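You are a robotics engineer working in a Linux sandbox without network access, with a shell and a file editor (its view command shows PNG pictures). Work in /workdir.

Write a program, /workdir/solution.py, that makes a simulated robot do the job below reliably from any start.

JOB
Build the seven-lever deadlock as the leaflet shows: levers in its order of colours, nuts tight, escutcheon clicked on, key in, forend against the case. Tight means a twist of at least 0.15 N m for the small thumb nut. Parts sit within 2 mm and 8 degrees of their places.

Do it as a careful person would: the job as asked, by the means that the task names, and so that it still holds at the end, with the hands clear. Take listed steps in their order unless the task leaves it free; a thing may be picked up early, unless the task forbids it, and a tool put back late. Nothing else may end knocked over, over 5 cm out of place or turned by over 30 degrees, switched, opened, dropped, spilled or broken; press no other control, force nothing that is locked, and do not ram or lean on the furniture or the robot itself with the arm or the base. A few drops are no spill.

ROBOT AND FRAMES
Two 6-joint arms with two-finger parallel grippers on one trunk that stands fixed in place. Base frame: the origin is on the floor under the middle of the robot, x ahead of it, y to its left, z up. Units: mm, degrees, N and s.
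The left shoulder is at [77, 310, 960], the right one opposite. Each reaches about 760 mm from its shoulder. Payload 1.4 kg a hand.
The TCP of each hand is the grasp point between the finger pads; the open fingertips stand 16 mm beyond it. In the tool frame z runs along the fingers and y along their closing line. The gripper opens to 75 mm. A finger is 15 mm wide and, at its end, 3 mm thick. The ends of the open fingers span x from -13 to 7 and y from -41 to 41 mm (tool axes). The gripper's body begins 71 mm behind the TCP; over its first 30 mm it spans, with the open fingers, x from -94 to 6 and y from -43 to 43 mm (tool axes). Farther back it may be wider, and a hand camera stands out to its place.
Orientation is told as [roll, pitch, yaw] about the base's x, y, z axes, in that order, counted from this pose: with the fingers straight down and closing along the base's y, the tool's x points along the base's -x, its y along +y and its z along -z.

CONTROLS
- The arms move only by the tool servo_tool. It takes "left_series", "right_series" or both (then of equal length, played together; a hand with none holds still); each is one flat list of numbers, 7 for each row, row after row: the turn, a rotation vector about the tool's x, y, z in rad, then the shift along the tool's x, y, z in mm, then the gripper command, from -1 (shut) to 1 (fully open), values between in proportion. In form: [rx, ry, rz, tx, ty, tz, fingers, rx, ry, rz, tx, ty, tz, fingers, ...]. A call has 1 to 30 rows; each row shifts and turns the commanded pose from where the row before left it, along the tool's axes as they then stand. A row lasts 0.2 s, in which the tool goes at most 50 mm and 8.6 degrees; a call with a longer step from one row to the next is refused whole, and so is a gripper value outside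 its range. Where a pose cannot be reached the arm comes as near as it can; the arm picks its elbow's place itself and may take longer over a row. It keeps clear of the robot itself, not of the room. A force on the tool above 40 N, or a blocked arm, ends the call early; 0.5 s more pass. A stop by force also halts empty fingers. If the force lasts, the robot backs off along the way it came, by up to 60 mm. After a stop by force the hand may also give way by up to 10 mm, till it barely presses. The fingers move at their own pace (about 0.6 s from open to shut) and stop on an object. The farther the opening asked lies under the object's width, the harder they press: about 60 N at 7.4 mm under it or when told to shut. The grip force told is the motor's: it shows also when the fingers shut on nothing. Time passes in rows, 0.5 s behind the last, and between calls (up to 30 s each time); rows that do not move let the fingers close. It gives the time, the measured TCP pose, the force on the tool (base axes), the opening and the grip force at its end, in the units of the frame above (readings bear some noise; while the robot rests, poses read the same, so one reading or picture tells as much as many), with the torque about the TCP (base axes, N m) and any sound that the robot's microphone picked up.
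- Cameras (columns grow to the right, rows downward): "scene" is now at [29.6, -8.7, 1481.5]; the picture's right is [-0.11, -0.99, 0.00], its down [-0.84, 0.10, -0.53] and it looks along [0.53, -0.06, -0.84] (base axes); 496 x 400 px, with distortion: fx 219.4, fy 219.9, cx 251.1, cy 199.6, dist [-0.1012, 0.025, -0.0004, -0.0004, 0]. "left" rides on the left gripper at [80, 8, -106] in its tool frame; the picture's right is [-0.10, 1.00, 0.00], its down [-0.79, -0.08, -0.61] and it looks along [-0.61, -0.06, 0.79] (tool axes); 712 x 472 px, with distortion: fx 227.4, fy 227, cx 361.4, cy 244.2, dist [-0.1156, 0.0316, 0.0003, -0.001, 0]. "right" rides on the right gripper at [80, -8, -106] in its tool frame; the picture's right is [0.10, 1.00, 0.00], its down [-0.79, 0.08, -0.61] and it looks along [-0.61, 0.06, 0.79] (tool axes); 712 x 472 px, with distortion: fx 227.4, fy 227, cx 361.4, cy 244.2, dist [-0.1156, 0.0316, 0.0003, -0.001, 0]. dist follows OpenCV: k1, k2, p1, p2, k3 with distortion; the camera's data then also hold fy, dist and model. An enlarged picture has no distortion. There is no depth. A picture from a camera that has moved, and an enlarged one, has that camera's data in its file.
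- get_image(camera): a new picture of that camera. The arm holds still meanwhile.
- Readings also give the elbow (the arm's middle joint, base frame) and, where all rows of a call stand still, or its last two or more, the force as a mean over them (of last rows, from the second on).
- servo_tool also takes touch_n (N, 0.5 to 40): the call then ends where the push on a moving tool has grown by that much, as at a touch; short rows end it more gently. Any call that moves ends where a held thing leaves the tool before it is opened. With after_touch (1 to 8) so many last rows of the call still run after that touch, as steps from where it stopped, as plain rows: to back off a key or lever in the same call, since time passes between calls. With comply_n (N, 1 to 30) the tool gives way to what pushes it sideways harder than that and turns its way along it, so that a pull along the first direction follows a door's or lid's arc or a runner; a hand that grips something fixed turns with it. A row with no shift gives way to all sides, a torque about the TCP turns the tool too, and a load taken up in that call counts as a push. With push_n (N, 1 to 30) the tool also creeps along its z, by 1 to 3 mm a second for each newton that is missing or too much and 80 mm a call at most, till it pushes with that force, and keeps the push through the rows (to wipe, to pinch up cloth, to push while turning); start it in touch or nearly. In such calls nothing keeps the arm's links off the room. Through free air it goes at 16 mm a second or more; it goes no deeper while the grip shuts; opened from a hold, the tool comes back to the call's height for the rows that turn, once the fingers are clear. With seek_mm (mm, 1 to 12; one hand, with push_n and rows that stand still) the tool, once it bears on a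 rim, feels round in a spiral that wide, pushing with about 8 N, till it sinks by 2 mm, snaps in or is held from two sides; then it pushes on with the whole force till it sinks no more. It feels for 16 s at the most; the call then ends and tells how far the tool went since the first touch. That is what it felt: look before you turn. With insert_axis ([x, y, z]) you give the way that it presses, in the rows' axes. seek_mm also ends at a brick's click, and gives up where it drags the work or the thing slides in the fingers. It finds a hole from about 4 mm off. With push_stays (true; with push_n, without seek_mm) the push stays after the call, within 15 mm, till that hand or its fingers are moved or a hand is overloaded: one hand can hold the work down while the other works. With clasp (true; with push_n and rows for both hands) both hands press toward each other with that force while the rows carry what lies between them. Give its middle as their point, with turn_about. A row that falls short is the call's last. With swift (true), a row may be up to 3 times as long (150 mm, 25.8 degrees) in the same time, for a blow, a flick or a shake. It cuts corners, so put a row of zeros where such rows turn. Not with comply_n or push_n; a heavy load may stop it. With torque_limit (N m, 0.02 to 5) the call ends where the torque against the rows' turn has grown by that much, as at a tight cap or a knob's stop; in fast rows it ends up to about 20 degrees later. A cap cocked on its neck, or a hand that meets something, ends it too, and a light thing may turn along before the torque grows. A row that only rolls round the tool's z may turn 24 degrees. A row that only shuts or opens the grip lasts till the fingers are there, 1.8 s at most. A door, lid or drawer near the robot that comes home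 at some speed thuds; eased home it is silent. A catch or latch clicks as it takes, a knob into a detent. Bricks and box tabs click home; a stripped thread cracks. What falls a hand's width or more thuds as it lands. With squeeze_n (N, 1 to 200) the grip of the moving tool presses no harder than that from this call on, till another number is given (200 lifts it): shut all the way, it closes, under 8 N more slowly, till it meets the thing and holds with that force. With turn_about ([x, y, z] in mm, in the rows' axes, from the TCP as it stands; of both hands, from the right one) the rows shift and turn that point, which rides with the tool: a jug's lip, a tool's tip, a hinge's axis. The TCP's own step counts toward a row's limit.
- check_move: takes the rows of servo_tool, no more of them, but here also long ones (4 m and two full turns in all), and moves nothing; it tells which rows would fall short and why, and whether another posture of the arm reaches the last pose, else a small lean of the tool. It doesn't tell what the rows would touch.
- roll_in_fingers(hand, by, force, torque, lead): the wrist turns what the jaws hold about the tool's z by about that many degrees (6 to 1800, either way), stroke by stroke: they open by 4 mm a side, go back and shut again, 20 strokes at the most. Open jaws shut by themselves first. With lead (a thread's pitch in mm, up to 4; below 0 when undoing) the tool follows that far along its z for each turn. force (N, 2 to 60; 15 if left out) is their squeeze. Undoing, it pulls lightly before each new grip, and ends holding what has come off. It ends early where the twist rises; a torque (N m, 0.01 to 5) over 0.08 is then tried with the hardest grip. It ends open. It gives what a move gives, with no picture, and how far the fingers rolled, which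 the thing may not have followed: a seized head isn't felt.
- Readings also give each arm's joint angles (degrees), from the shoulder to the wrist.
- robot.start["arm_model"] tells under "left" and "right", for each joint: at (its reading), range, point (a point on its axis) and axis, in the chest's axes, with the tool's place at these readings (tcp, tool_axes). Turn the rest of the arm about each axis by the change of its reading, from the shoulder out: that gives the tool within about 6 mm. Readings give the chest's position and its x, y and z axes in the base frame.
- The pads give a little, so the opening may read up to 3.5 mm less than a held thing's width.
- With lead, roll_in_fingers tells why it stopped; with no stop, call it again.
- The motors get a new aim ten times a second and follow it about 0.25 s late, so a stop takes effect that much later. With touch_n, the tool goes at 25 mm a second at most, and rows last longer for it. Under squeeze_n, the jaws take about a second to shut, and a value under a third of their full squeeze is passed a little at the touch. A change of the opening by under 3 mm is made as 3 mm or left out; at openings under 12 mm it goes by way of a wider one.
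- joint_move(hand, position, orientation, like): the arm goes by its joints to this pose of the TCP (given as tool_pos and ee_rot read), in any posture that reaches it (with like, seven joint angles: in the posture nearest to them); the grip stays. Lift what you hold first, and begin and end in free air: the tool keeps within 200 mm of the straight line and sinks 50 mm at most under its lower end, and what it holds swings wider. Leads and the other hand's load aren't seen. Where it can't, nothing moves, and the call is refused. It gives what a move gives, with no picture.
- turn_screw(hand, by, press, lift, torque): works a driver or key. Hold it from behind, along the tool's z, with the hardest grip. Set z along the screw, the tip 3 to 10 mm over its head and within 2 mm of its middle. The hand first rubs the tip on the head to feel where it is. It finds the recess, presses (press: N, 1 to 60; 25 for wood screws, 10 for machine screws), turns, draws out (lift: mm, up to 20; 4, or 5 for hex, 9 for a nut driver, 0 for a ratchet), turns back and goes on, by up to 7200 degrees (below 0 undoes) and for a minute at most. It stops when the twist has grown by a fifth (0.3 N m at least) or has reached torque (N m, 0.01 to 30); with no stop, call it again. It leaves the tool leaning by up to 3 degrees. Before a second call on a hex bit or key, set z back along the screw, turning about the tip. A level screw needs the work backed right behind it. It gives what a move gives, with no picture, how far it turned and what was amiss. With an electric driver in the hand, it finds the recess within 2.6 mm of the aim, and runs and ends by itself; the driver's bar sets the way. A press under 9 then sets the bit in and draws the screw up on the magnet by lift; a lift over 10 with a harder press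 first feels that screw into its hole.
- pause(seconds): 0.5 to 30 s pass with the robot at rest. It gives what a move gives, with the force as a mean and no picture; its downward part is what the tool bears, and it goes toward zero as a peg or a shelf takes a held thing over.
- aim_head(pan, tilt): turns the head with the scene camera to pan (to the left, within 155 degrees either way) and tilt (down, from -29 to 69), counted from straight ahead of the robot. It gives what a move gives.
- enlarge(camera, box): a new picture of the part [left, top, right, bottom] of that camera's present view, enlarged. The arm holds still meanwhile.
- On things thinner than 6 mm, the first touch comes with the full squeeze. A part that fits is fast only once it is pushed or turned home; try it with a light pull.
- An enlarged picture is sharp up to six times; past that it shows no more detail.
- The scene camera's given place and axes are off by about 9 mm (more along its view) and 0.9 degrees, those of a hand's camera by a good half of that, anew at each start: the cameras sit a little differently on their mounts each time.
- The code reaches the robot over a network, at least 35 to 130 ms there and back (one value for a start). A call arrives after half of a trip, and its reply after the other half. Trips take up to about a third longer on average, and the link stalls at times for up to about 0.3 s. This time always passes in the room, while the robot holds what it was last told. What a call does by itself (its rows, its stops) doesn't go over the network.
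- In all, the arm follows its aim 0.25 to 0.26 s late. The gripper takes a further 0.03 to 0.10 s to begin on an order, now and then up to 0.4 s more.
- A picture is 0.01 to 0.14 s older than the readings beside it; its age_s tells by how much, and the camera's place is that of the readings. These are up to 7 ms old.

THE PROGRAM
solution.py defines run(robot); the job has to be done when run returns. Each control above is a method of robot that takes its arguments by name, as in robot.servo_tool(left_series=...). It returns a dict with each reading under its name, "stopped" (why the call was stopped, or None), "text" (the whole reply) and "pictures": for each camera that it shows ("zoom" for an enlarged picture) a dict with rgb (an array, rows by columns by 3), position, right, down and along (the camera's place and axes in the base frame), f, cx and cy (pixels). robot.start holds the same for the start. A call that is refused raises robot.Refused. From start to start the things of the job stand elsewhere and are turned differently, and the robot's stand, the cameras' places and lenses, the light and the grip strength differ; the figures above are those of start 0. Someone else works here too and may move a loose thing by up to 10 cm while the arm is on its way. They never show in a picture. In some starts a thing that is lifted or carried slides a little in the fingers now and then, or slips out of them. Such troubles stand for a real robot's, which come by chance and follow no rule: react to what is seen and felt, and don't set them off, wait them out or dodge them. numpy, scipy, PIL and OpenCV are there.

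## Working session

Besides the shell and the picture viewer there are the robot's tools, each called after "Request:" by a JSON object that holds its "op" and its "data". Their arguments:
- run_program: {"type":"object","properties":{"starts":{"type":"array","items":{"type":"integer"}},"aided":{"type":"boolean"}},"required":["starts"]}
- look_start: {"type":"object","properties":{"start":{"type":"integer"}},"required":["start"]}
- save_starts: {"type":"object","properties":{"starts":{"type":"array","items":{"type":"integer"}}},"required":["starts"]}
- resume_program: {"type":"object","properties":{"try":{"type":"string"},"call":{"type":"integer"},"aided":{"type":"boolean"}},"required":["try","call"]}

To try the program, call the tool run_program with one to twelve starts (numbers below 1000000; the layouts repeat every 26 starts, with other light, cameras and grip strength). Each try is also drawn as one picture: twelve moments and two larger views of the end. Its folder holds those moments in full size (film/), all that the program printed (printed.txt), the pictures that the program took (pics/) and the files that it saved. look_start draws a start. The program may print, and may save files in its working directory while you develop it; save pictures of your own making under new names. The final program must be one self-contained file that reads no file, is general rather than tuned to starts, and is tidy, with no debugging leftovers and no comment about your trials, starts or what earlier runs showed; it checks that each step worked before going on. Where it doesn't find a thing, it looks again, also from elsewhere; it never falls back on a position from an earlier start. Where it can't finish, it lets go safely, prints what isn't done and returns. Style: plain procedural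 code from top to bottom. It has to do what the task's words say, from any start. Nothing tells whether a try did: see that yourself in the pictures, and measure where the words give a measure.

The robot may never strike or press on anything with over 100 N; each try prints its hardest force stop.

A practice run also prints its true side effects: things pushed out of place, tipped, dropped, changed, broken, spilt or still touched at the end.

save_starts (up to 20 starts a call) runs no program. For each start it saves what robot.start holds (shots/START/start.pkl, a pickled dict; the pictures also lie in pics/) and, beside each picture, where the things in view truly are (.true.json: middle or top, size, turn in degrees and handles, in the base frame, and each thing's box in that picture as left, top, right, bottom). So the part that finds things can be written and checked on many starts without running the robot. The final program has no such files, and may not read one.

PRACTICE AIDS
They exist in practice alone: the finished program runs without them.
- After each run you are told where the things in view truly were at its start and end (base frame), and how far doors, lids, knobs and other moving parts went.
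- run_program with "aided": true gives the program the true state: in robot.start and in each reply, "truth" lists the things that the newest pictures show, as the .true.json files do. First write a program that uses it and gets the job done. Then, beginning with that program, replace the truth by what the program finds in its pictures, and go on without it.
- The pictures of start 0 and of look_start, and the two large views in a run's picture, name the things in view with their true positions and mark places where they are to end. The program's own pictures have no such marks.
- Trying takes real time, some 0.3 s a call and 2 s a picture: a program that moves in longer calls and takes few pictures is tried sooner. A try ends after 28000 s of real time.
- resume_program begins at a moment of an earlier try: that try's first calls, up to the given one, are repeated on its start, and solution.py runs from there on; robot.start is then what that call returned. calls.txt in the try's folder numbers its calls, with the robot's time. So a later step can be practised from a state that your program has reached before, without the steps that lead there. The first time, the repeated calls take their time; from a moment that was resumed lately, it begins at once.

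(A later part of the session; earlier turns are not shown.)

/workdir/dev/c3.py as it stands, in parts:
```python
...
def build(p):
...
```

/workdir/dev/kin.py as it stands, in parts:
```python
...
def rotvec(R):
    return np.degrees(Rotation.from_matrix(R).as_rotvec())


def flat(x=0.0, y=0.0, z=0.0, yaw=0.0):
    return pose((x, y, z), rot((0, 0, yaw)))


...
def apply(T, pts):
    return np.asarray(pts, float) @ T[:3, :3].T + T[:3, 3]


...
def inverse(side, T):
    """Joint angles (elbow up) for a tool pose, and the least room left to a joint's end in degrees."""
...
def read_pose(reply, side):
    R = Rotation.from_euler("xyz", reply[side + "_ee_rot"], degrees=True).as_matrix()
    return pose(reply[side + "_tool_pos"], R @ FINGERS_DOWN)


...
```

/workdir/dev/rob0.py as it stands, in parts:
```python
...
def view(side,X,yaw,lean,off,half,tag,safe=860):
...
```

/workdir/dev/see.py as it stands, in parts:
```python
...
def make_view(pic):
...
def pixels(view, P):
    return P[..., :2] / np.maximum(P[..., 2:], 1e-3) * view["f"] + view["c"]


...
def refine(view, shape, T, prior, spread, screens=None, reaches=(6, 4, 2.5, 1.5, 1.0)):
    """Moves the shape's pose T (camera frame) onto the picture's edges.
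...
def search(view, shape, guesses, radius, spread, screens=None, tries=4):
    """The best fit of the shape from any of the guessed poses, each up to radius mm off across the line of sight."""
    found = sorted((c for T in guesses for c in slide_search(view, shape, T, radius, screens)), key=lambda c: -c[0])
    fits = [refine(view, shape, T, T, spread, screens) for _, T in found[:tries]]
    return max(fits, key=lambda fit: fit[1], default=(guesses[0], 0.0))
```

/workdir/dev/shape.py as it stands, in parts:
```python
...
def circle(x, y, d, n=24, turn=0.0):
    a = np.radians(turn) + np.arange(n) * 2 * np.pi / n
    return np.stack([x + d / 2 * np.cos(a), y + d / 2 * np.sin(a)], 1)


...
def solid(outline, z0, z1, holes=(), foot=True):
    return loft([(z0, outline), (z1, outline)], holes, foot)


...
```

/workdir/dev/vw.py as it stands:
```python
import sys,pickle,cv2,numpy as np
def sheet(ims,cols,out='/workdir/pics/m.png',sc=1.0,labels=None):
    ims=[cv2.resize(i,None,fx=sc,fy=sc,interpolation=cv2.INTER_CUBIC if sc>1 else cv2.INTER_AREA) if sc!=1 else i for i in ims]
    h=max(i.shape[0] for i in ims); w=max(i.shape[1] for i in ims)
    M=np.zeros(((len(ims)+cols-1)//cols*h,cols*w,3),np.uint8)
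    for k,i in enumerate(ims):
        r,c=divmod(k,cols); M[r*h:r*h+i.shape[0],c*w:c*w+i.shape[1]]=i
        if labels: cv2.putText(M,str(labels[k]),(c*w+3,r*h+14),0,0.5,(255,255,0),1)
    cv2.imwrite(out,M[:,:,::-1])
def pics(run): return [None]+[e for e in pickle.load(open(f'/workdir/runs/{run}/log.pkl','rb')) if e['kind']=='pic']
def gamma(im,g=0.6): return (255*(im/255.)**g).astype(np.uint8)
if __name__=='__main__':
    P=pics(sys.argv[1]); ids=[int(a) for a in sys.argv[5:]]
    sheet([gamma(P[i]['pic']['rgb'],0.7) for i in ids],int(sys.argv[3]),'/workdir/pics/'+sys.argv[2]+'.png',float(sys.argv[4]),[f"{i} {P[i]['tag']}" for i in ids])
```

View /workdir/pics/m.png

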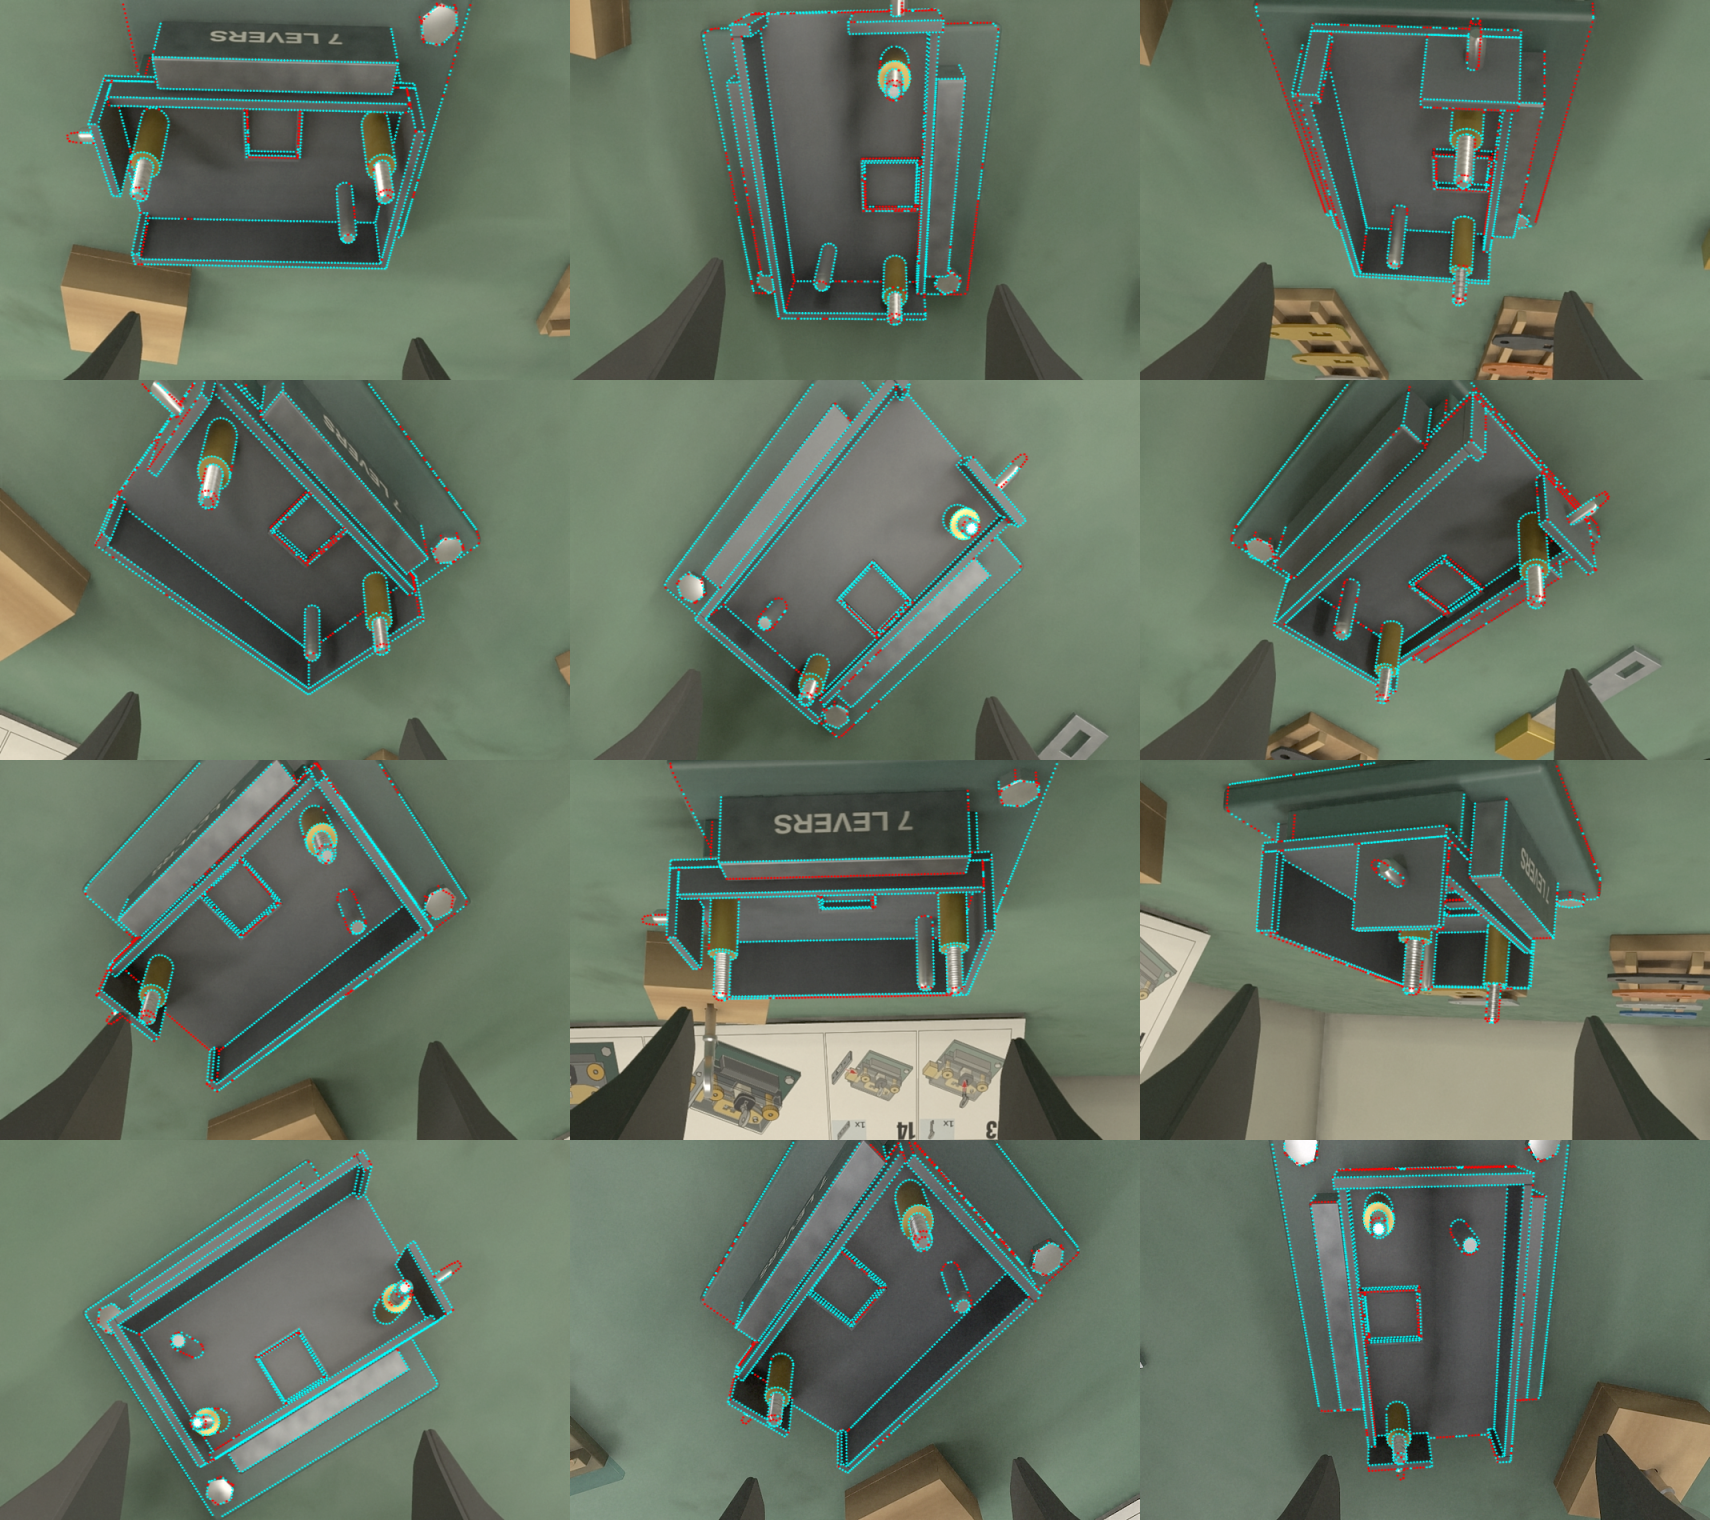

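```bash
cd /workdir && cat > dev/d1.py <<'E'
import sys; sys.path.insert(0,'/workdir/dev')
from dbg import *
import c3,pickle
par,Ts=pickle.load(open('/workdir/dev/case3.pkl','rb'))
par.update(dd=4.5,dl=9,dtip=2.5,dtap=2)
sh=c3.build(par)
L=pickle.load(open('/workdir/runs/006_start4/log.pkl','rb'))
W=None; last=None; out=[]
for e in L:
    if e['kind']=='move': last=e; continue
    if e['tag']!='dyn': continue
    v=make_view(e['pic'])
    if W is None:
        T,s=search(v,sh,[inv(v['pose'])@flat(437,-3,740,-90)],30,[3,3,3,10,10,10]); W=v['pose']@T; W0=W
    T,s=refine(v,sh,inv(v['pose'])@W,inv(v['pose'])@W,[2,2,2,5,5,5]); W=v['pose']@T
    tool=read_pose(e['r'],'left')
    # true tool pose in the case frame (with nominal mount) minus read
    A=inv(W)@tool; B=inv(W0)@tool
    qc=inverse('left',last['cmd']['left'])[0]; q=np.delete(e['r']['left_joint angles'],2)
    print(f"{s:.2f}",'read',tool[:3,3],'true-read',A[:3,3]-B[:3,3],rotvec(A[:3,:3]@B[:3,:3].T),'lag',q-qc)
E
time python3 dev/d1.py
```

```text
0.62 read [441.2  35.3 841.1] true-read [-0.   -0.01  0.01] [0.01 0.   0.  ] lag [-0.09 -0.36 -0.24  0.15 -0.2  -0.44]
0.60 read [437.7  37.8 841.4] true-read [-0.25 -0.16 -0.31] [-0.05  0.07  0.  ] lag [-0.2   0.57 -0.17 -0.14 -0.21 -0.44]
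0.59 read [435.6  34.6 841.4] true-read [-0.02 -0.07  0.07] [-0.07  0.01 -0.02] lag [-0.24  0.25 -0.05  0.06 -0.28 -0.58]
0.57 read [428.3  34.7 835.7] true-read [-0.01 -0.31 -0.26] [ 0.07 -0.04 -0.02] lag [-0.16  0.4  -0.12  0.2  -0.27 -0.49]
0.61 read [427.3  33.9 835.4] true-read [ 0.1  -0.65 -0.87] [ 0.66 -0.22 -0.11] lag [-0.15  0.44  0.04 -0.   -0.29 -0.38]
0.61 read [429.2  35.5 835.4] true-read [ 1.97 -1.75 -0.9 ] [ 0.64 -0.24 -0.34] lag [-0.17  0.48 -0.18  0.07 -0.24 -0.21]
0.62 read [435.5  34.2 836.2] true-read [ 2.03 -2.15 -0.89] [ 0.8  -0.33 -0.34] lag [ 0.2  -0.41  0.16  0.12 -0.14  0.06]
0.62 read [435.5  33.6 834.6] true-read [ 1.91 -1.95 -0.8 ] [ 0.76 -0.31 -0.33] lag [ 0.19 -0.33 -0.51  0.41 -0.14  0.05]
0.62 read [435.8  34.  834.6] true-read [ 2.1  -2.16 -0.77] [ 0.8  -0.31 -0.35] lag [ 0.18 -0.18 -0.53  0.27 -0.13  0.14]
0.61 read [435.1  33.9 834.7] true-read [ 1.82 -1.91 -0.96] [ 0.76 -0.31 -0.32] lag [ 0.18  0.07 -0.47  0.06 -0.14  0.04]
0.60 read [434.1  35.3 833.3] true-read [ 1.77 -1.67 -1.11] [ 0.75 -0.34 -0.34] lag [ 0.16  0.45 -0.38 -0.   -0.13  0.11]
0.60 read [432.5  36.5 835. ] true-read [ 1.82 -2.08 -1.17] [ 0.72 -0.26 -0.36] lag [ 0.14  0.28  0.48 -0.1  -0.13  0.09]
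0.61 read [434.1  36.6 836.4] true-read [ 1.97 -1.97 -0.96] [ 0.76 -0.27 -0.36] lag [ 0.17  0.08  0.33 -0.06 -0.11  0.12]
0.61 read [434.1  36.5 836.4] true-read [ 2.   -1.95 -0.86] [ 0.78 -0.26 -0.37] lag [ 0.26  0.01  0.01  0.33 -0.1   0.22]
0.61 read [436.8  37.9 836.1] true-read [ 2.03 -1.82 -0.75] [ 0.81 -0.31 -0.33] lag [ 0.23 -0.15 -0.28  0.48 -0.05  0.18]
0.59 read [435.6  35.9 837.3] true-read [ 0.75 -0.76  0.16] [ 0.04  0.01 -0.12] lag [ 0.23 -0.17  0.31  0.02 -0.1  -0.02]
0.59 read [437.7  35.9 842.1] true-read [ 1.21 -0.63  0.05] [-0.01 -0.   -0.13] lag [ 0.02 -0.29  0.31 -0.07 -0.1  -0.13]
0.62 read [440.4  32.6 842.1] true-read [-0.03 -0.01 -0.07] [-0.04  0.03 -0.03] lag [-0.08 -0.27  0.23 -0.19 -0.15 -0.32]
0.61 read [440.7  32.5 842.7] true-read [ 0.4  -0.04 -0.1 ] [ 0.01 -0.01 -0.06] lag [-0.05 -0.24  0.16 -0.06 -0.15 -0.29]
0.61 read [440.4  33.1 841.9] true-read [ 0.46 -0.32 -0.09] [-0.03  0.01 -0.07] lag [-0.04  0.21 -0.6   0.25 -0.13 -0.19]
0.61 read [439.9  33.2 840.8] true-read [ 0.35 -0.18 -0.16] [ 0.01  0.01 -0.05] lag [-0.09 -0.01 -0.3   0.27 -0.14 -0.23]
0.61 read [439.9  33.2 840.8] true-read [ 0.34 -0.18 -0.14] [ 0.    0.01 -0.06] lag [-0.08  0.13 -0.57  0.4  -0.14 -0.22]
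0.61 read [439.1  34.  839.8] true-read [ 0.52 -0.58 -0.04] [ 0.01  0.   -0.09] lag [-0.03  0.23 -0.43  0.36 -0.13 -0.17]
0.60 read [438.4  33.5 839.4] true-read [-0.17  0.11 -0.1 ] [-0.02  0.01 -0.02] lag [-0.14  0.2  -0.31  0.27 -0.17 -0.29]
0.61 read [438.4  33.5 839.4] true-read [-0.19  0.14 -0.04] [-0.06  0.03 -0.02] lag [-0.14  0.05 -0.31  0.43 -0.16 -0.28]
0.61 read [439.1  34.1 839. ] true-read [ 0.55 -0.33 -0.06] [ 0.01  0.03 -0.09] lag [ 0.03  0.11 -0.42  0.37 -0.12 -0.12]
0.62 read [443.3  29.5 836.2] true-read [ 0.16 -0.04 -0.16] [ 0.07 -0.   -0.01] lag [-0.16 -0.42  0.35 -0.07 -0.17 -0.3 ]
0.62 read [443.3  29.5 836.3] true-read [ 0.16 -0.06 -0.14] [ 0.05  0.02 -0.01] lag [-0.18  0.01 -0.43  0.29 -0.17 -0.32]
0.63 read [442.5  30.7 835.2] true-read [ 0.1  -0.27 -0.5 ] [ 0.    0.05 -0.02] lag [-0.12  0.29 -0.25  0.13 -0.16 -0.26]
0.62 read [443.2  31.7 835.6] true-read [ 0.7  -1.35 -1.74] [ 0.85 -0.32 -0.18] lag [-0.09  0.23 -0.2   0.03 -0.14 -0.13]
0.62 read [442.5  31.9 834.8] true-read [ 1.   -1.55 -1.4 ] [ 0.9  -0.31 -0.21] lag [ 0.05  0.42 -0.23  0.07 -0.12  0.  ]
0.62 read [442.8  29.1 833.3] true-read [-0.12 -0.12 -0.05] [ 0.05 -0.04 -0.02] lag [-0.16 -0.31 -0.32  0.4  -0.19 -0.2 ]
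0.61 read [442.1  29.4 832.8] true-read [-0.05 -0.17 -0.05] [ 0.01  0.01 -0.01] lag [-0.19 -0.24 -0.28  0.39 -0.21 -0.43]
0.61 read [441.1  32.2 829.4] true-read [ 1.58 -1.88 -1.27] [ 0.85 -0.34 -0.28] lag [ 0.02  0.3  -0.39  0.35 -0.12 -0.03]
0.61 read [440.7  32.4 829. ] true-read [ 1.47 -1.87 -1.24] [ 0.87 -0.32 -0.26] lag [ 0.16  0.38 -0.36  0.34 -0.11  0.02]
0.61 read [442.3  38.4 830.2] true-read [ 1.84 -2.21 -1.38] [ 0.91 -0.2  -0.34] lag [0.25 0.54 0.29 0.01 0.02 0.1 ]
0.61 read [442.3  38.4 830.1] true-read [ 1.9  -2.18 -1.44] [ 0.9  -0.22 -0.35] lag [0.18 0.57 0.15 0.11 0.01 0.02]
0.60 read [442.   38.4 832.7] true-read [ 1.7  -2.22 -1.35] [ 0.86 -0.27 -0.31] lag [ 0.19  0.53 -0.3   0.31  0.01  0.13]
0.61 read [442.   38.4 832.7] true-read [ 1.69 -2.21 -1.18] [ 0.89 -0.23 -0.31] lag [ 0.06  0.61 -0.41  0.34 -0.01 -0.09]
0.60 read [441.8  38.1 832.6] true-read [ 1.35 -1.99 -1.12] [ 0.9  -0.2  -0.29] lag [ 0.12  0.52 -0.41  0.44 -0.02 -0.04]
0.62 read [446.4  34.6 831.6] true-read [ 1.42 -1.19 -0.16] [ 0.11  0.02 -0.21] lag [ 0.12 -0.45  0.21  0.08 -0.02 -0.03]
0.63 read [448.9  33.8 831.8] true-read [ 1.94 -1.8  -0.58] [ 0.13  0.01 -0.27] lag [ 0.23 -0.34  0.29 -0.02  0.02  0.07]
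0.63 read [449.   33.9 831.9] true-read [ 2.03 -1.94 -0.6 ] [ 0.13  0.02 -0.27] lag [ 0.25 -0.12  0.27 -0.12  0.02  0.1 ]
0.62 read [449.9  34.4 833.8] true-read [ 2.07 -1.83 -0.73] [ 0.16 -0.01 -0.3 ] lag [ 0.25 -0.05  0.02  0.06  0.04  0.09]
0.62 read [447.5  35.9 830.7] true-read [ 1.66 -1.91 -0.83] [ 0.07  0.04 -0.28] lag [ 0.17  0.41 -0.35  0.38  0.02  0.01]
0.62 read [446.4  34.3 832.2] true-read [ 0.32 -0.65 -0.64] [ 0.1   0.03 -0.11] lag [-0.08  0.35 -0.06  0.26 -0.05 -0.34]
0.62 read [443.9  37.3 830.2] true-read [ 0.95 -0.58 -0.93] [-0.02  0.16 -0.11] lag [-0.11  0.49 -0.35  0.4  -0.04 -0.26]
0.62 read [443.6  36.6 829.7] true-read [ 0.33 -0.82 -0.35] [ 0.    0.12 -0.08] lag [-0.07  0.35 -0.33  0.53 -0.05 -0.32]
0.63 read [447.   34.9 833.1] true-read [ 1.1  -1.02 -0.26] [ 0.09  0.04 -0.16] lag [ 0.04 -0.26 -0.04  0.24 -0.01 -0.11]
0.62 read [446.7  34.4 833.1] true-read [ 0.63 -0.67 -0.25] [ 0.11  0.05 -0.09] lag [-0.01 -0.03 -0.56  0.44 -0.04 -0.26]
0.61 read [443.2  32.5 827.1] true-read [ 0.08 -0.5  -0.24] [ 0.01  0.06 -0.01] lag [-0.1  -0.05 -0.41  0.42 -0.12 -0.35]
0.63 read [448.8  28.9 828.4] true-read [ 0.52 -0.68 -0.62] [ 0.16 -0.02 -0.07] lag [-0.01 -0.22  0.13  0.04 -0.11 -0.26]
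0.60 read [442.7  35.9 824.8] true-read [ 2.13 -2.34 -1.53] [ 0.89 -0.18 -0.35] lag [ 0.24  0.74 -0.33  0.43 -0.01  0.09]
0.61 read [437.   40.1 825.8] true-read [ 1.89 -2.19 -0.98] [ 0.81 -0.15 -0.33] lag [ 0.22  0.62 -0.48  0.4  -0.02  0.07]
0.61 read [436.9  40.  825.7] true-read [ 1.77 -2.07 -0.98] [ 0.82 -0.19 -0.33] lag [ 0.11  0.44 -0.14  0.34 -0.04 -0.04]
0.61 read [436.9  39.3 826.5] true-read [ 0.85 -1.69 -1.02] [ 0.84 -0.22 -0.23] lag [ 0.08  0.26  0.13  0.06 -0.06 -0.17]
0.61 read [437.1  39.8 828.6] true-read [ 1.6  -2.01 -1.2 ] [ 0.8  -0.14 -0.29] lag [ 0.18  0.77 -0.5   0.08 -0.02  0.03]
0.61 read [436.6  39.4 828.4] true-read [ 1.1  -1.6  -1.13] [ 0.81 -0.15 -0.23] lag [ 0.13  0.6  -0.21  0.05 -0.05 -0.12]
0.61 read [437.   40.4 828.3] true-read [ 1.78 -2.07 -1.08] [ 0.81 -0.19 -0.33] lag [ 0.2   0.43 -0.03  0.04 -0.02  0.05]
0.58 read [434.9  39.1 823.9] true-read [-0.23 -0.68 -0.14] [ 0.11 -0.01 -0.02] lag [-0.12  0.42 -0.35  0.29 -0.11 -0.26]
real	0m8.788s
user	0m15.049s
sys	0m0.451s
```

```bash
cd /workdir
python3 - <<'E'
import sys; sys.path.insert(0,'dev')
from vw import *
P=pics('006_start4');Q=pics('007_start4')
sheet([gamma(p['pic']['rgb'],0.7) for p in (P[39],P[40],P[42],Q[52],Q[53],Q[55],Q[57],Q[59],Q[61])],3,sc=0.8,labels='6.39 6.40 6.42 7.52 7.53 7.55 7.57 7.59 7.61'.split())
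E
```

```text
(no output)
```

View /workdir/pics/m.png

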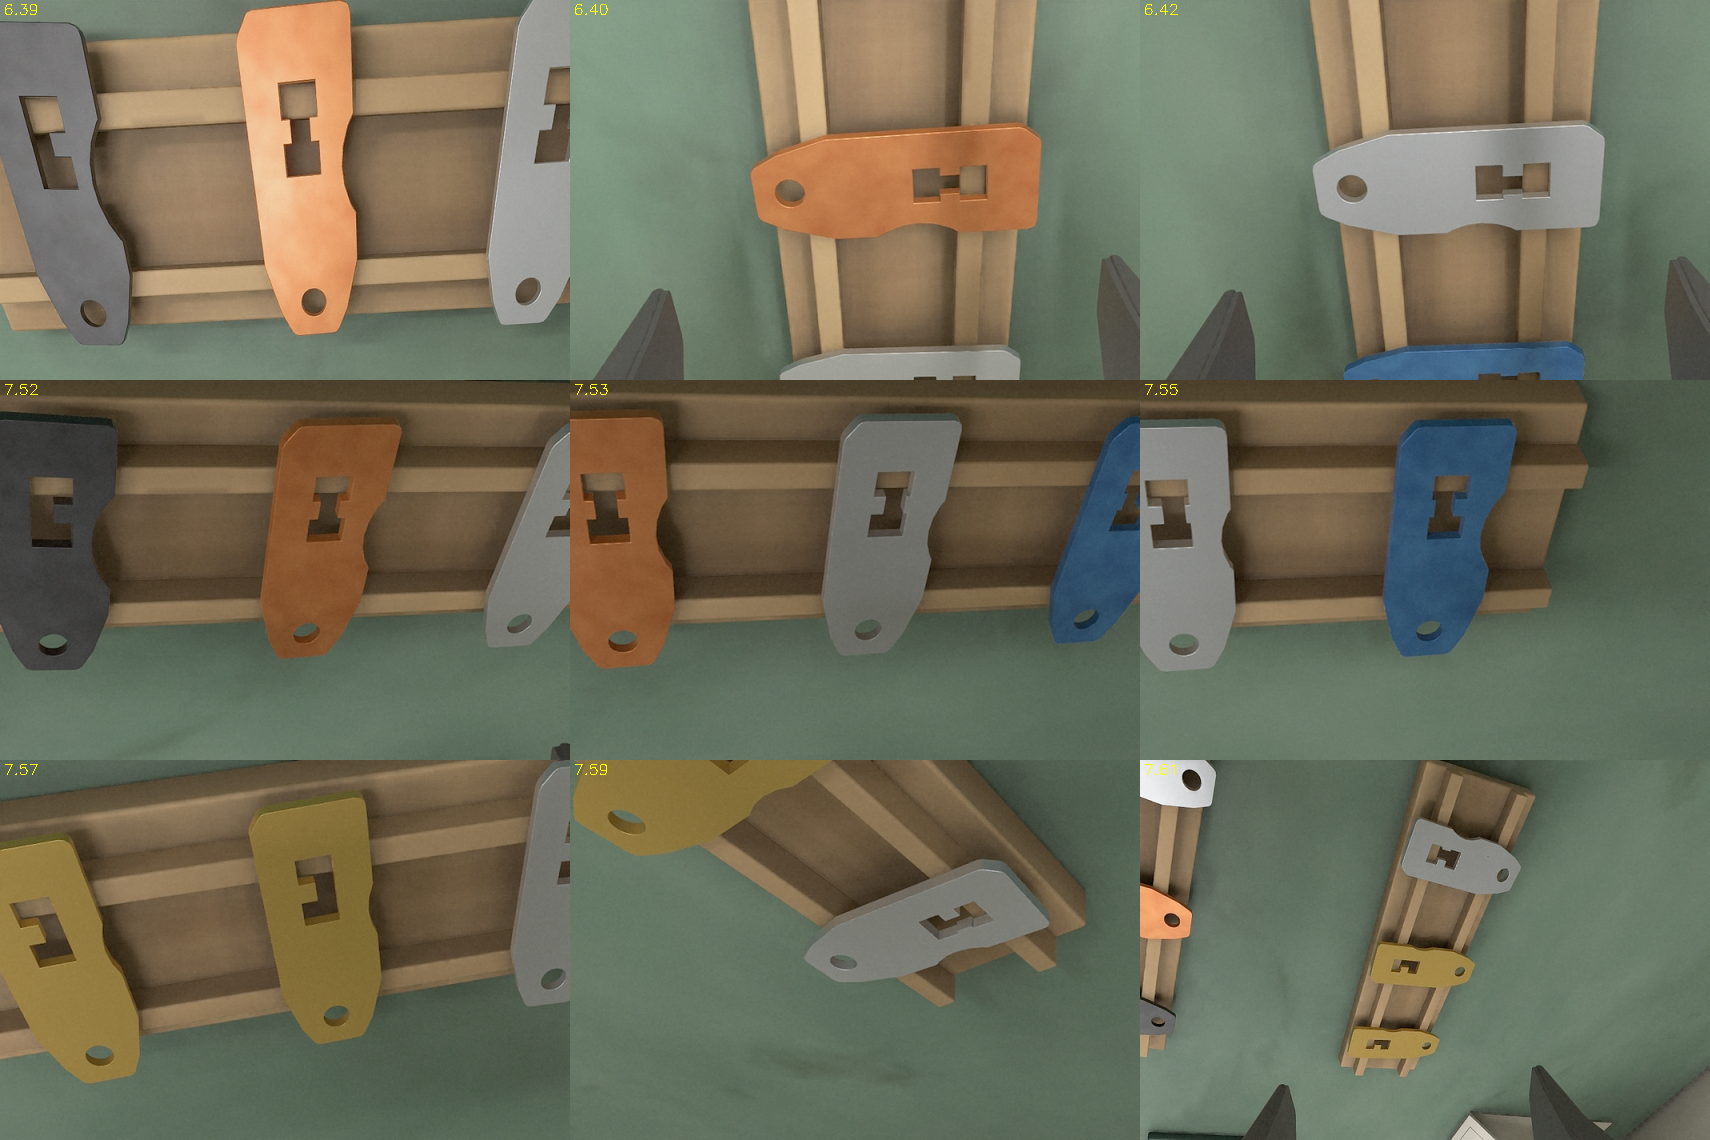

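```bash
cd /workdir && cat >> dev/dbg.py <<'E'
def rectify(view,T,box,ppm=8,z=0.0,grid=5,g=0.7):
    """T: part frame in camera frame; box x0,x1,y0,y1; picture with x right, y up"""
    x0,x1,y0,y1=box; xs=x0+np.arange(int((x1-x0)*ppm))/ppm; ys=y1-np.arange(int((y1-y0)*ppm))/ppm
    X,Y=np.meshgrid(xs,ys); uv=pixels(view,apply(T,np.stack([X,Y,X*0+z],2).reshape(-1,3))).reshape(*X.shape,2).astype(np.float32)
    im=cv2.remap(gamma(view['rgb'],g),uv[...,0],uv[...,1],cv2.INTER_CUBIC)
    ov=im.copy()
    if grid:
        for x in np.arange(np.ceil(x0/grid)*grid,x1,grid):
            u=int((x-x0)*ppm); cv2.line(ov,(u,0),(u,len(ys)),(255,255,255),1)
            if x%(2*grid)==0: cv2.putText(im,str(int(x)),(u+1,11),0,0.4,(255,255,0),1);cv2.putText(ov,str(int(x)),(u+1,11),0,0.4,(255,255,0),1)
        for y in np.arange(np.ceil(y0/grid)*grid,y1,grid):
            u=int((y1-y)*ppm); cv2.line(ov,(0,u),(len(xs),u),(255,255,255),1)
            if y%(2*grid)==0: cv2.putText(im,str(int(y)),(0,u-1),0,0.4,(255,255,0),1);cv2.putText(ov,str(int(y)),(0,u-1),0,0.4,(255,255,0),1)
    return cv2.addWeighted(im,0.75,ov,0.25,0)
E
cat > dev/l1.py <<'E'
import sys; sys.path.insert(0,'/workdir/dev')
from dbg import *
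P=pics('006_start4');Q=pics('007_start4')
sh=solid([(-31,-5),(-31,5),(-17,12),(28,12),(31,9),(31,-12),(-12,-12),(-25,-9)],0,3,[circle(-23,0,6.5)])
ims=[]
for e,W in ((P[40],(365,241,179)),(P[42],(368,299,178)),(Q[54],(362,183,174)),(Q[55],(371,357,178)),(Q[57],(520,247,-172)),(Q[58],(526,190,-172))):
    v=make_view(e['pic']); T=inv(v['pose'])@flat(W[0],W[1],758,W[2])
    T,s=search(v,sh,[T],25,[1,1,3,10,10,2]); print(s,(v['pose']@T)[:3,3])
    ims.append(rectify(v,T,(-36,36,-16,16),11,3))
sheet(ims,2)
E
python3 dev/l1.py
```

```text
0.5860842692555877 [356.61 240.19 757.  ]
0.6271840756832732 [360.67 297.26 756.99]
0.4718006909092241 [358.2  193.36 755.79]
0.5134150418362474 [368.48 360.89 752.57]
0.5905838991748378 [516.29 254.88 755.19]
0.6047820451326721 [523.54 198.93 755.59]
```

View /workdir/pics/m.png

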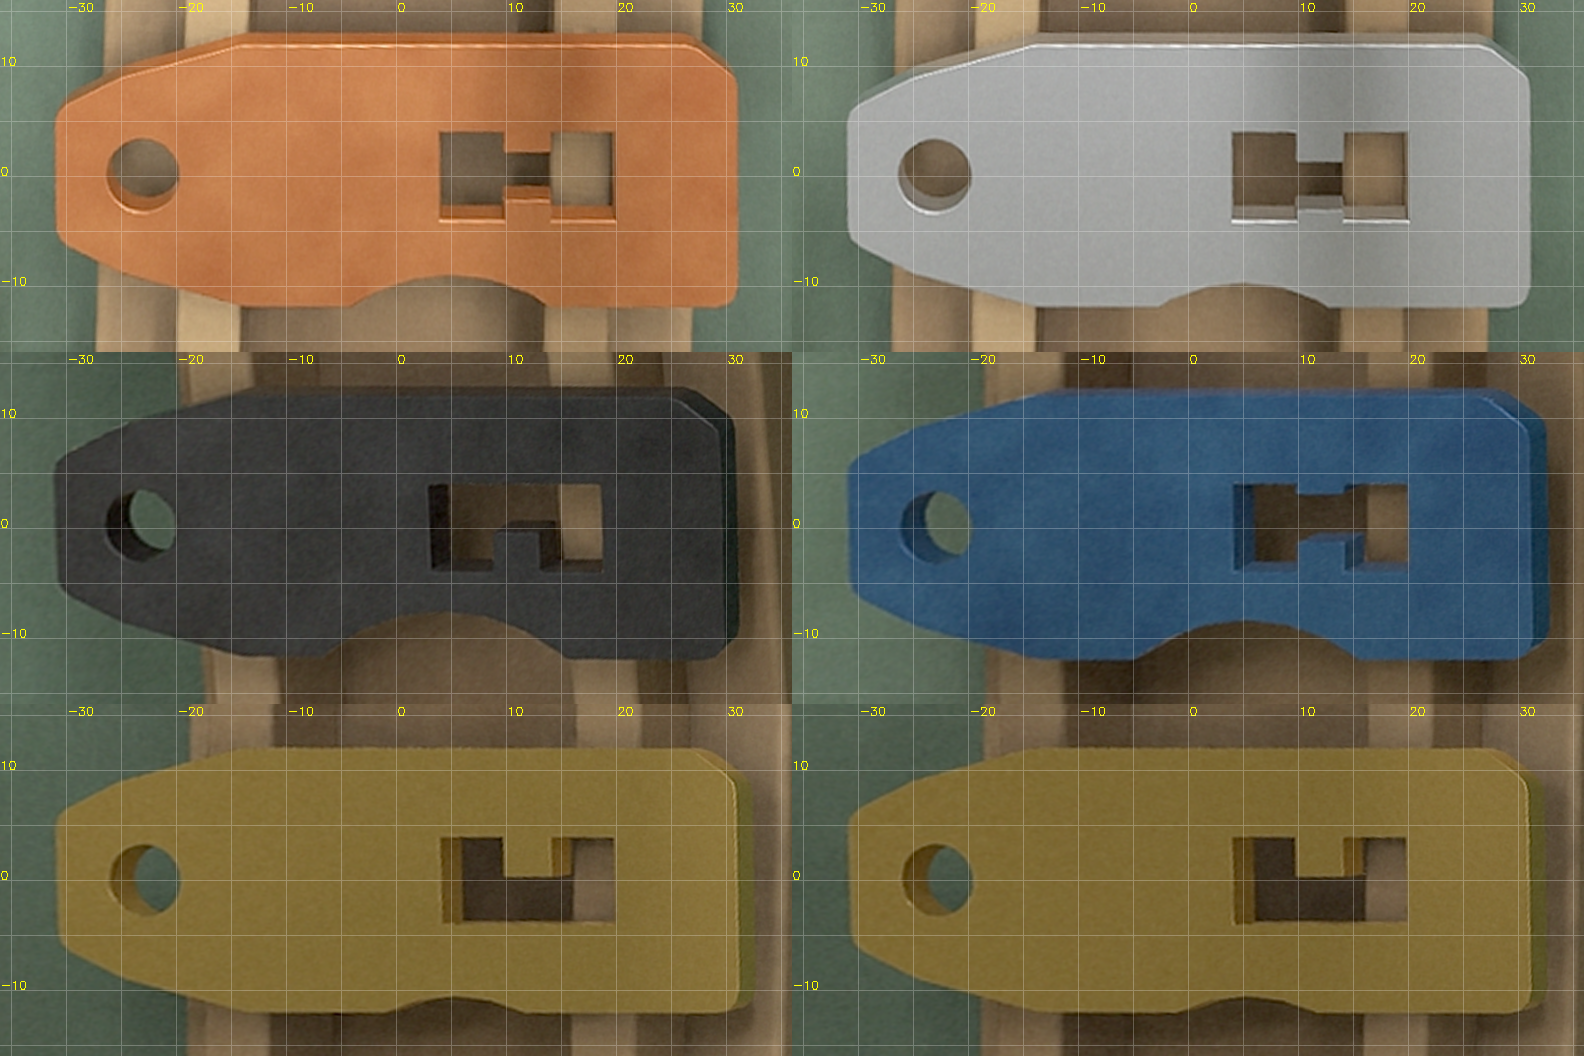

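```bash
cd /workdir && python3 dev/vw.py 006_start4 m 3 0.8 18 19 21 22 23 24 25 26 27 28 30 31
```

```text
(no output)
```

View /workdir/pics/m.png

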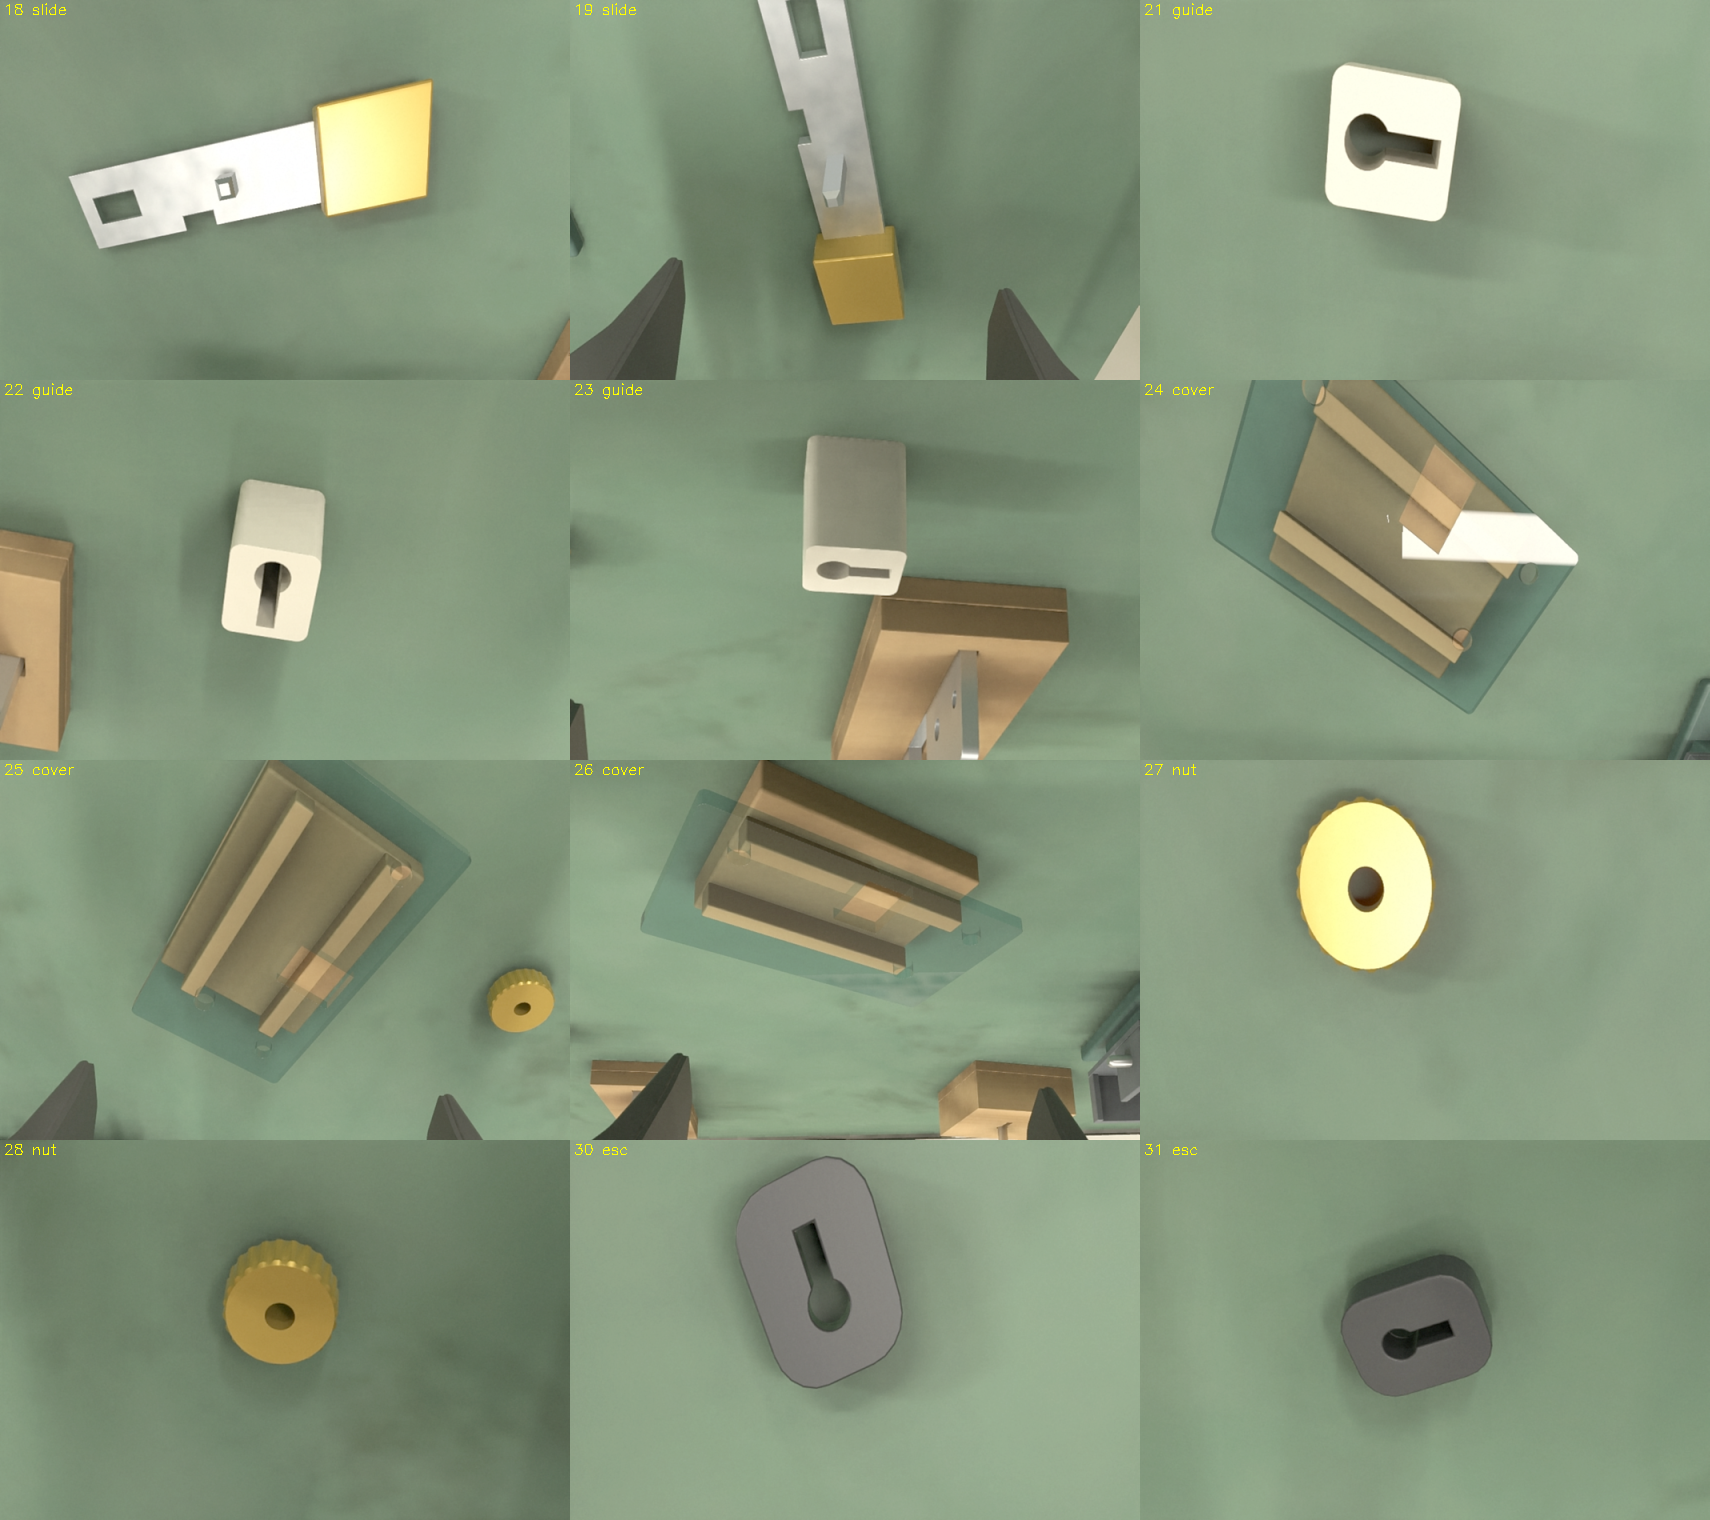

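```bash
cd /workdir && python3 dev/vw.py 006_start4 m 3 0.8 32 33 34 35 36 37 38 43 44
```

```text
(no output)
```

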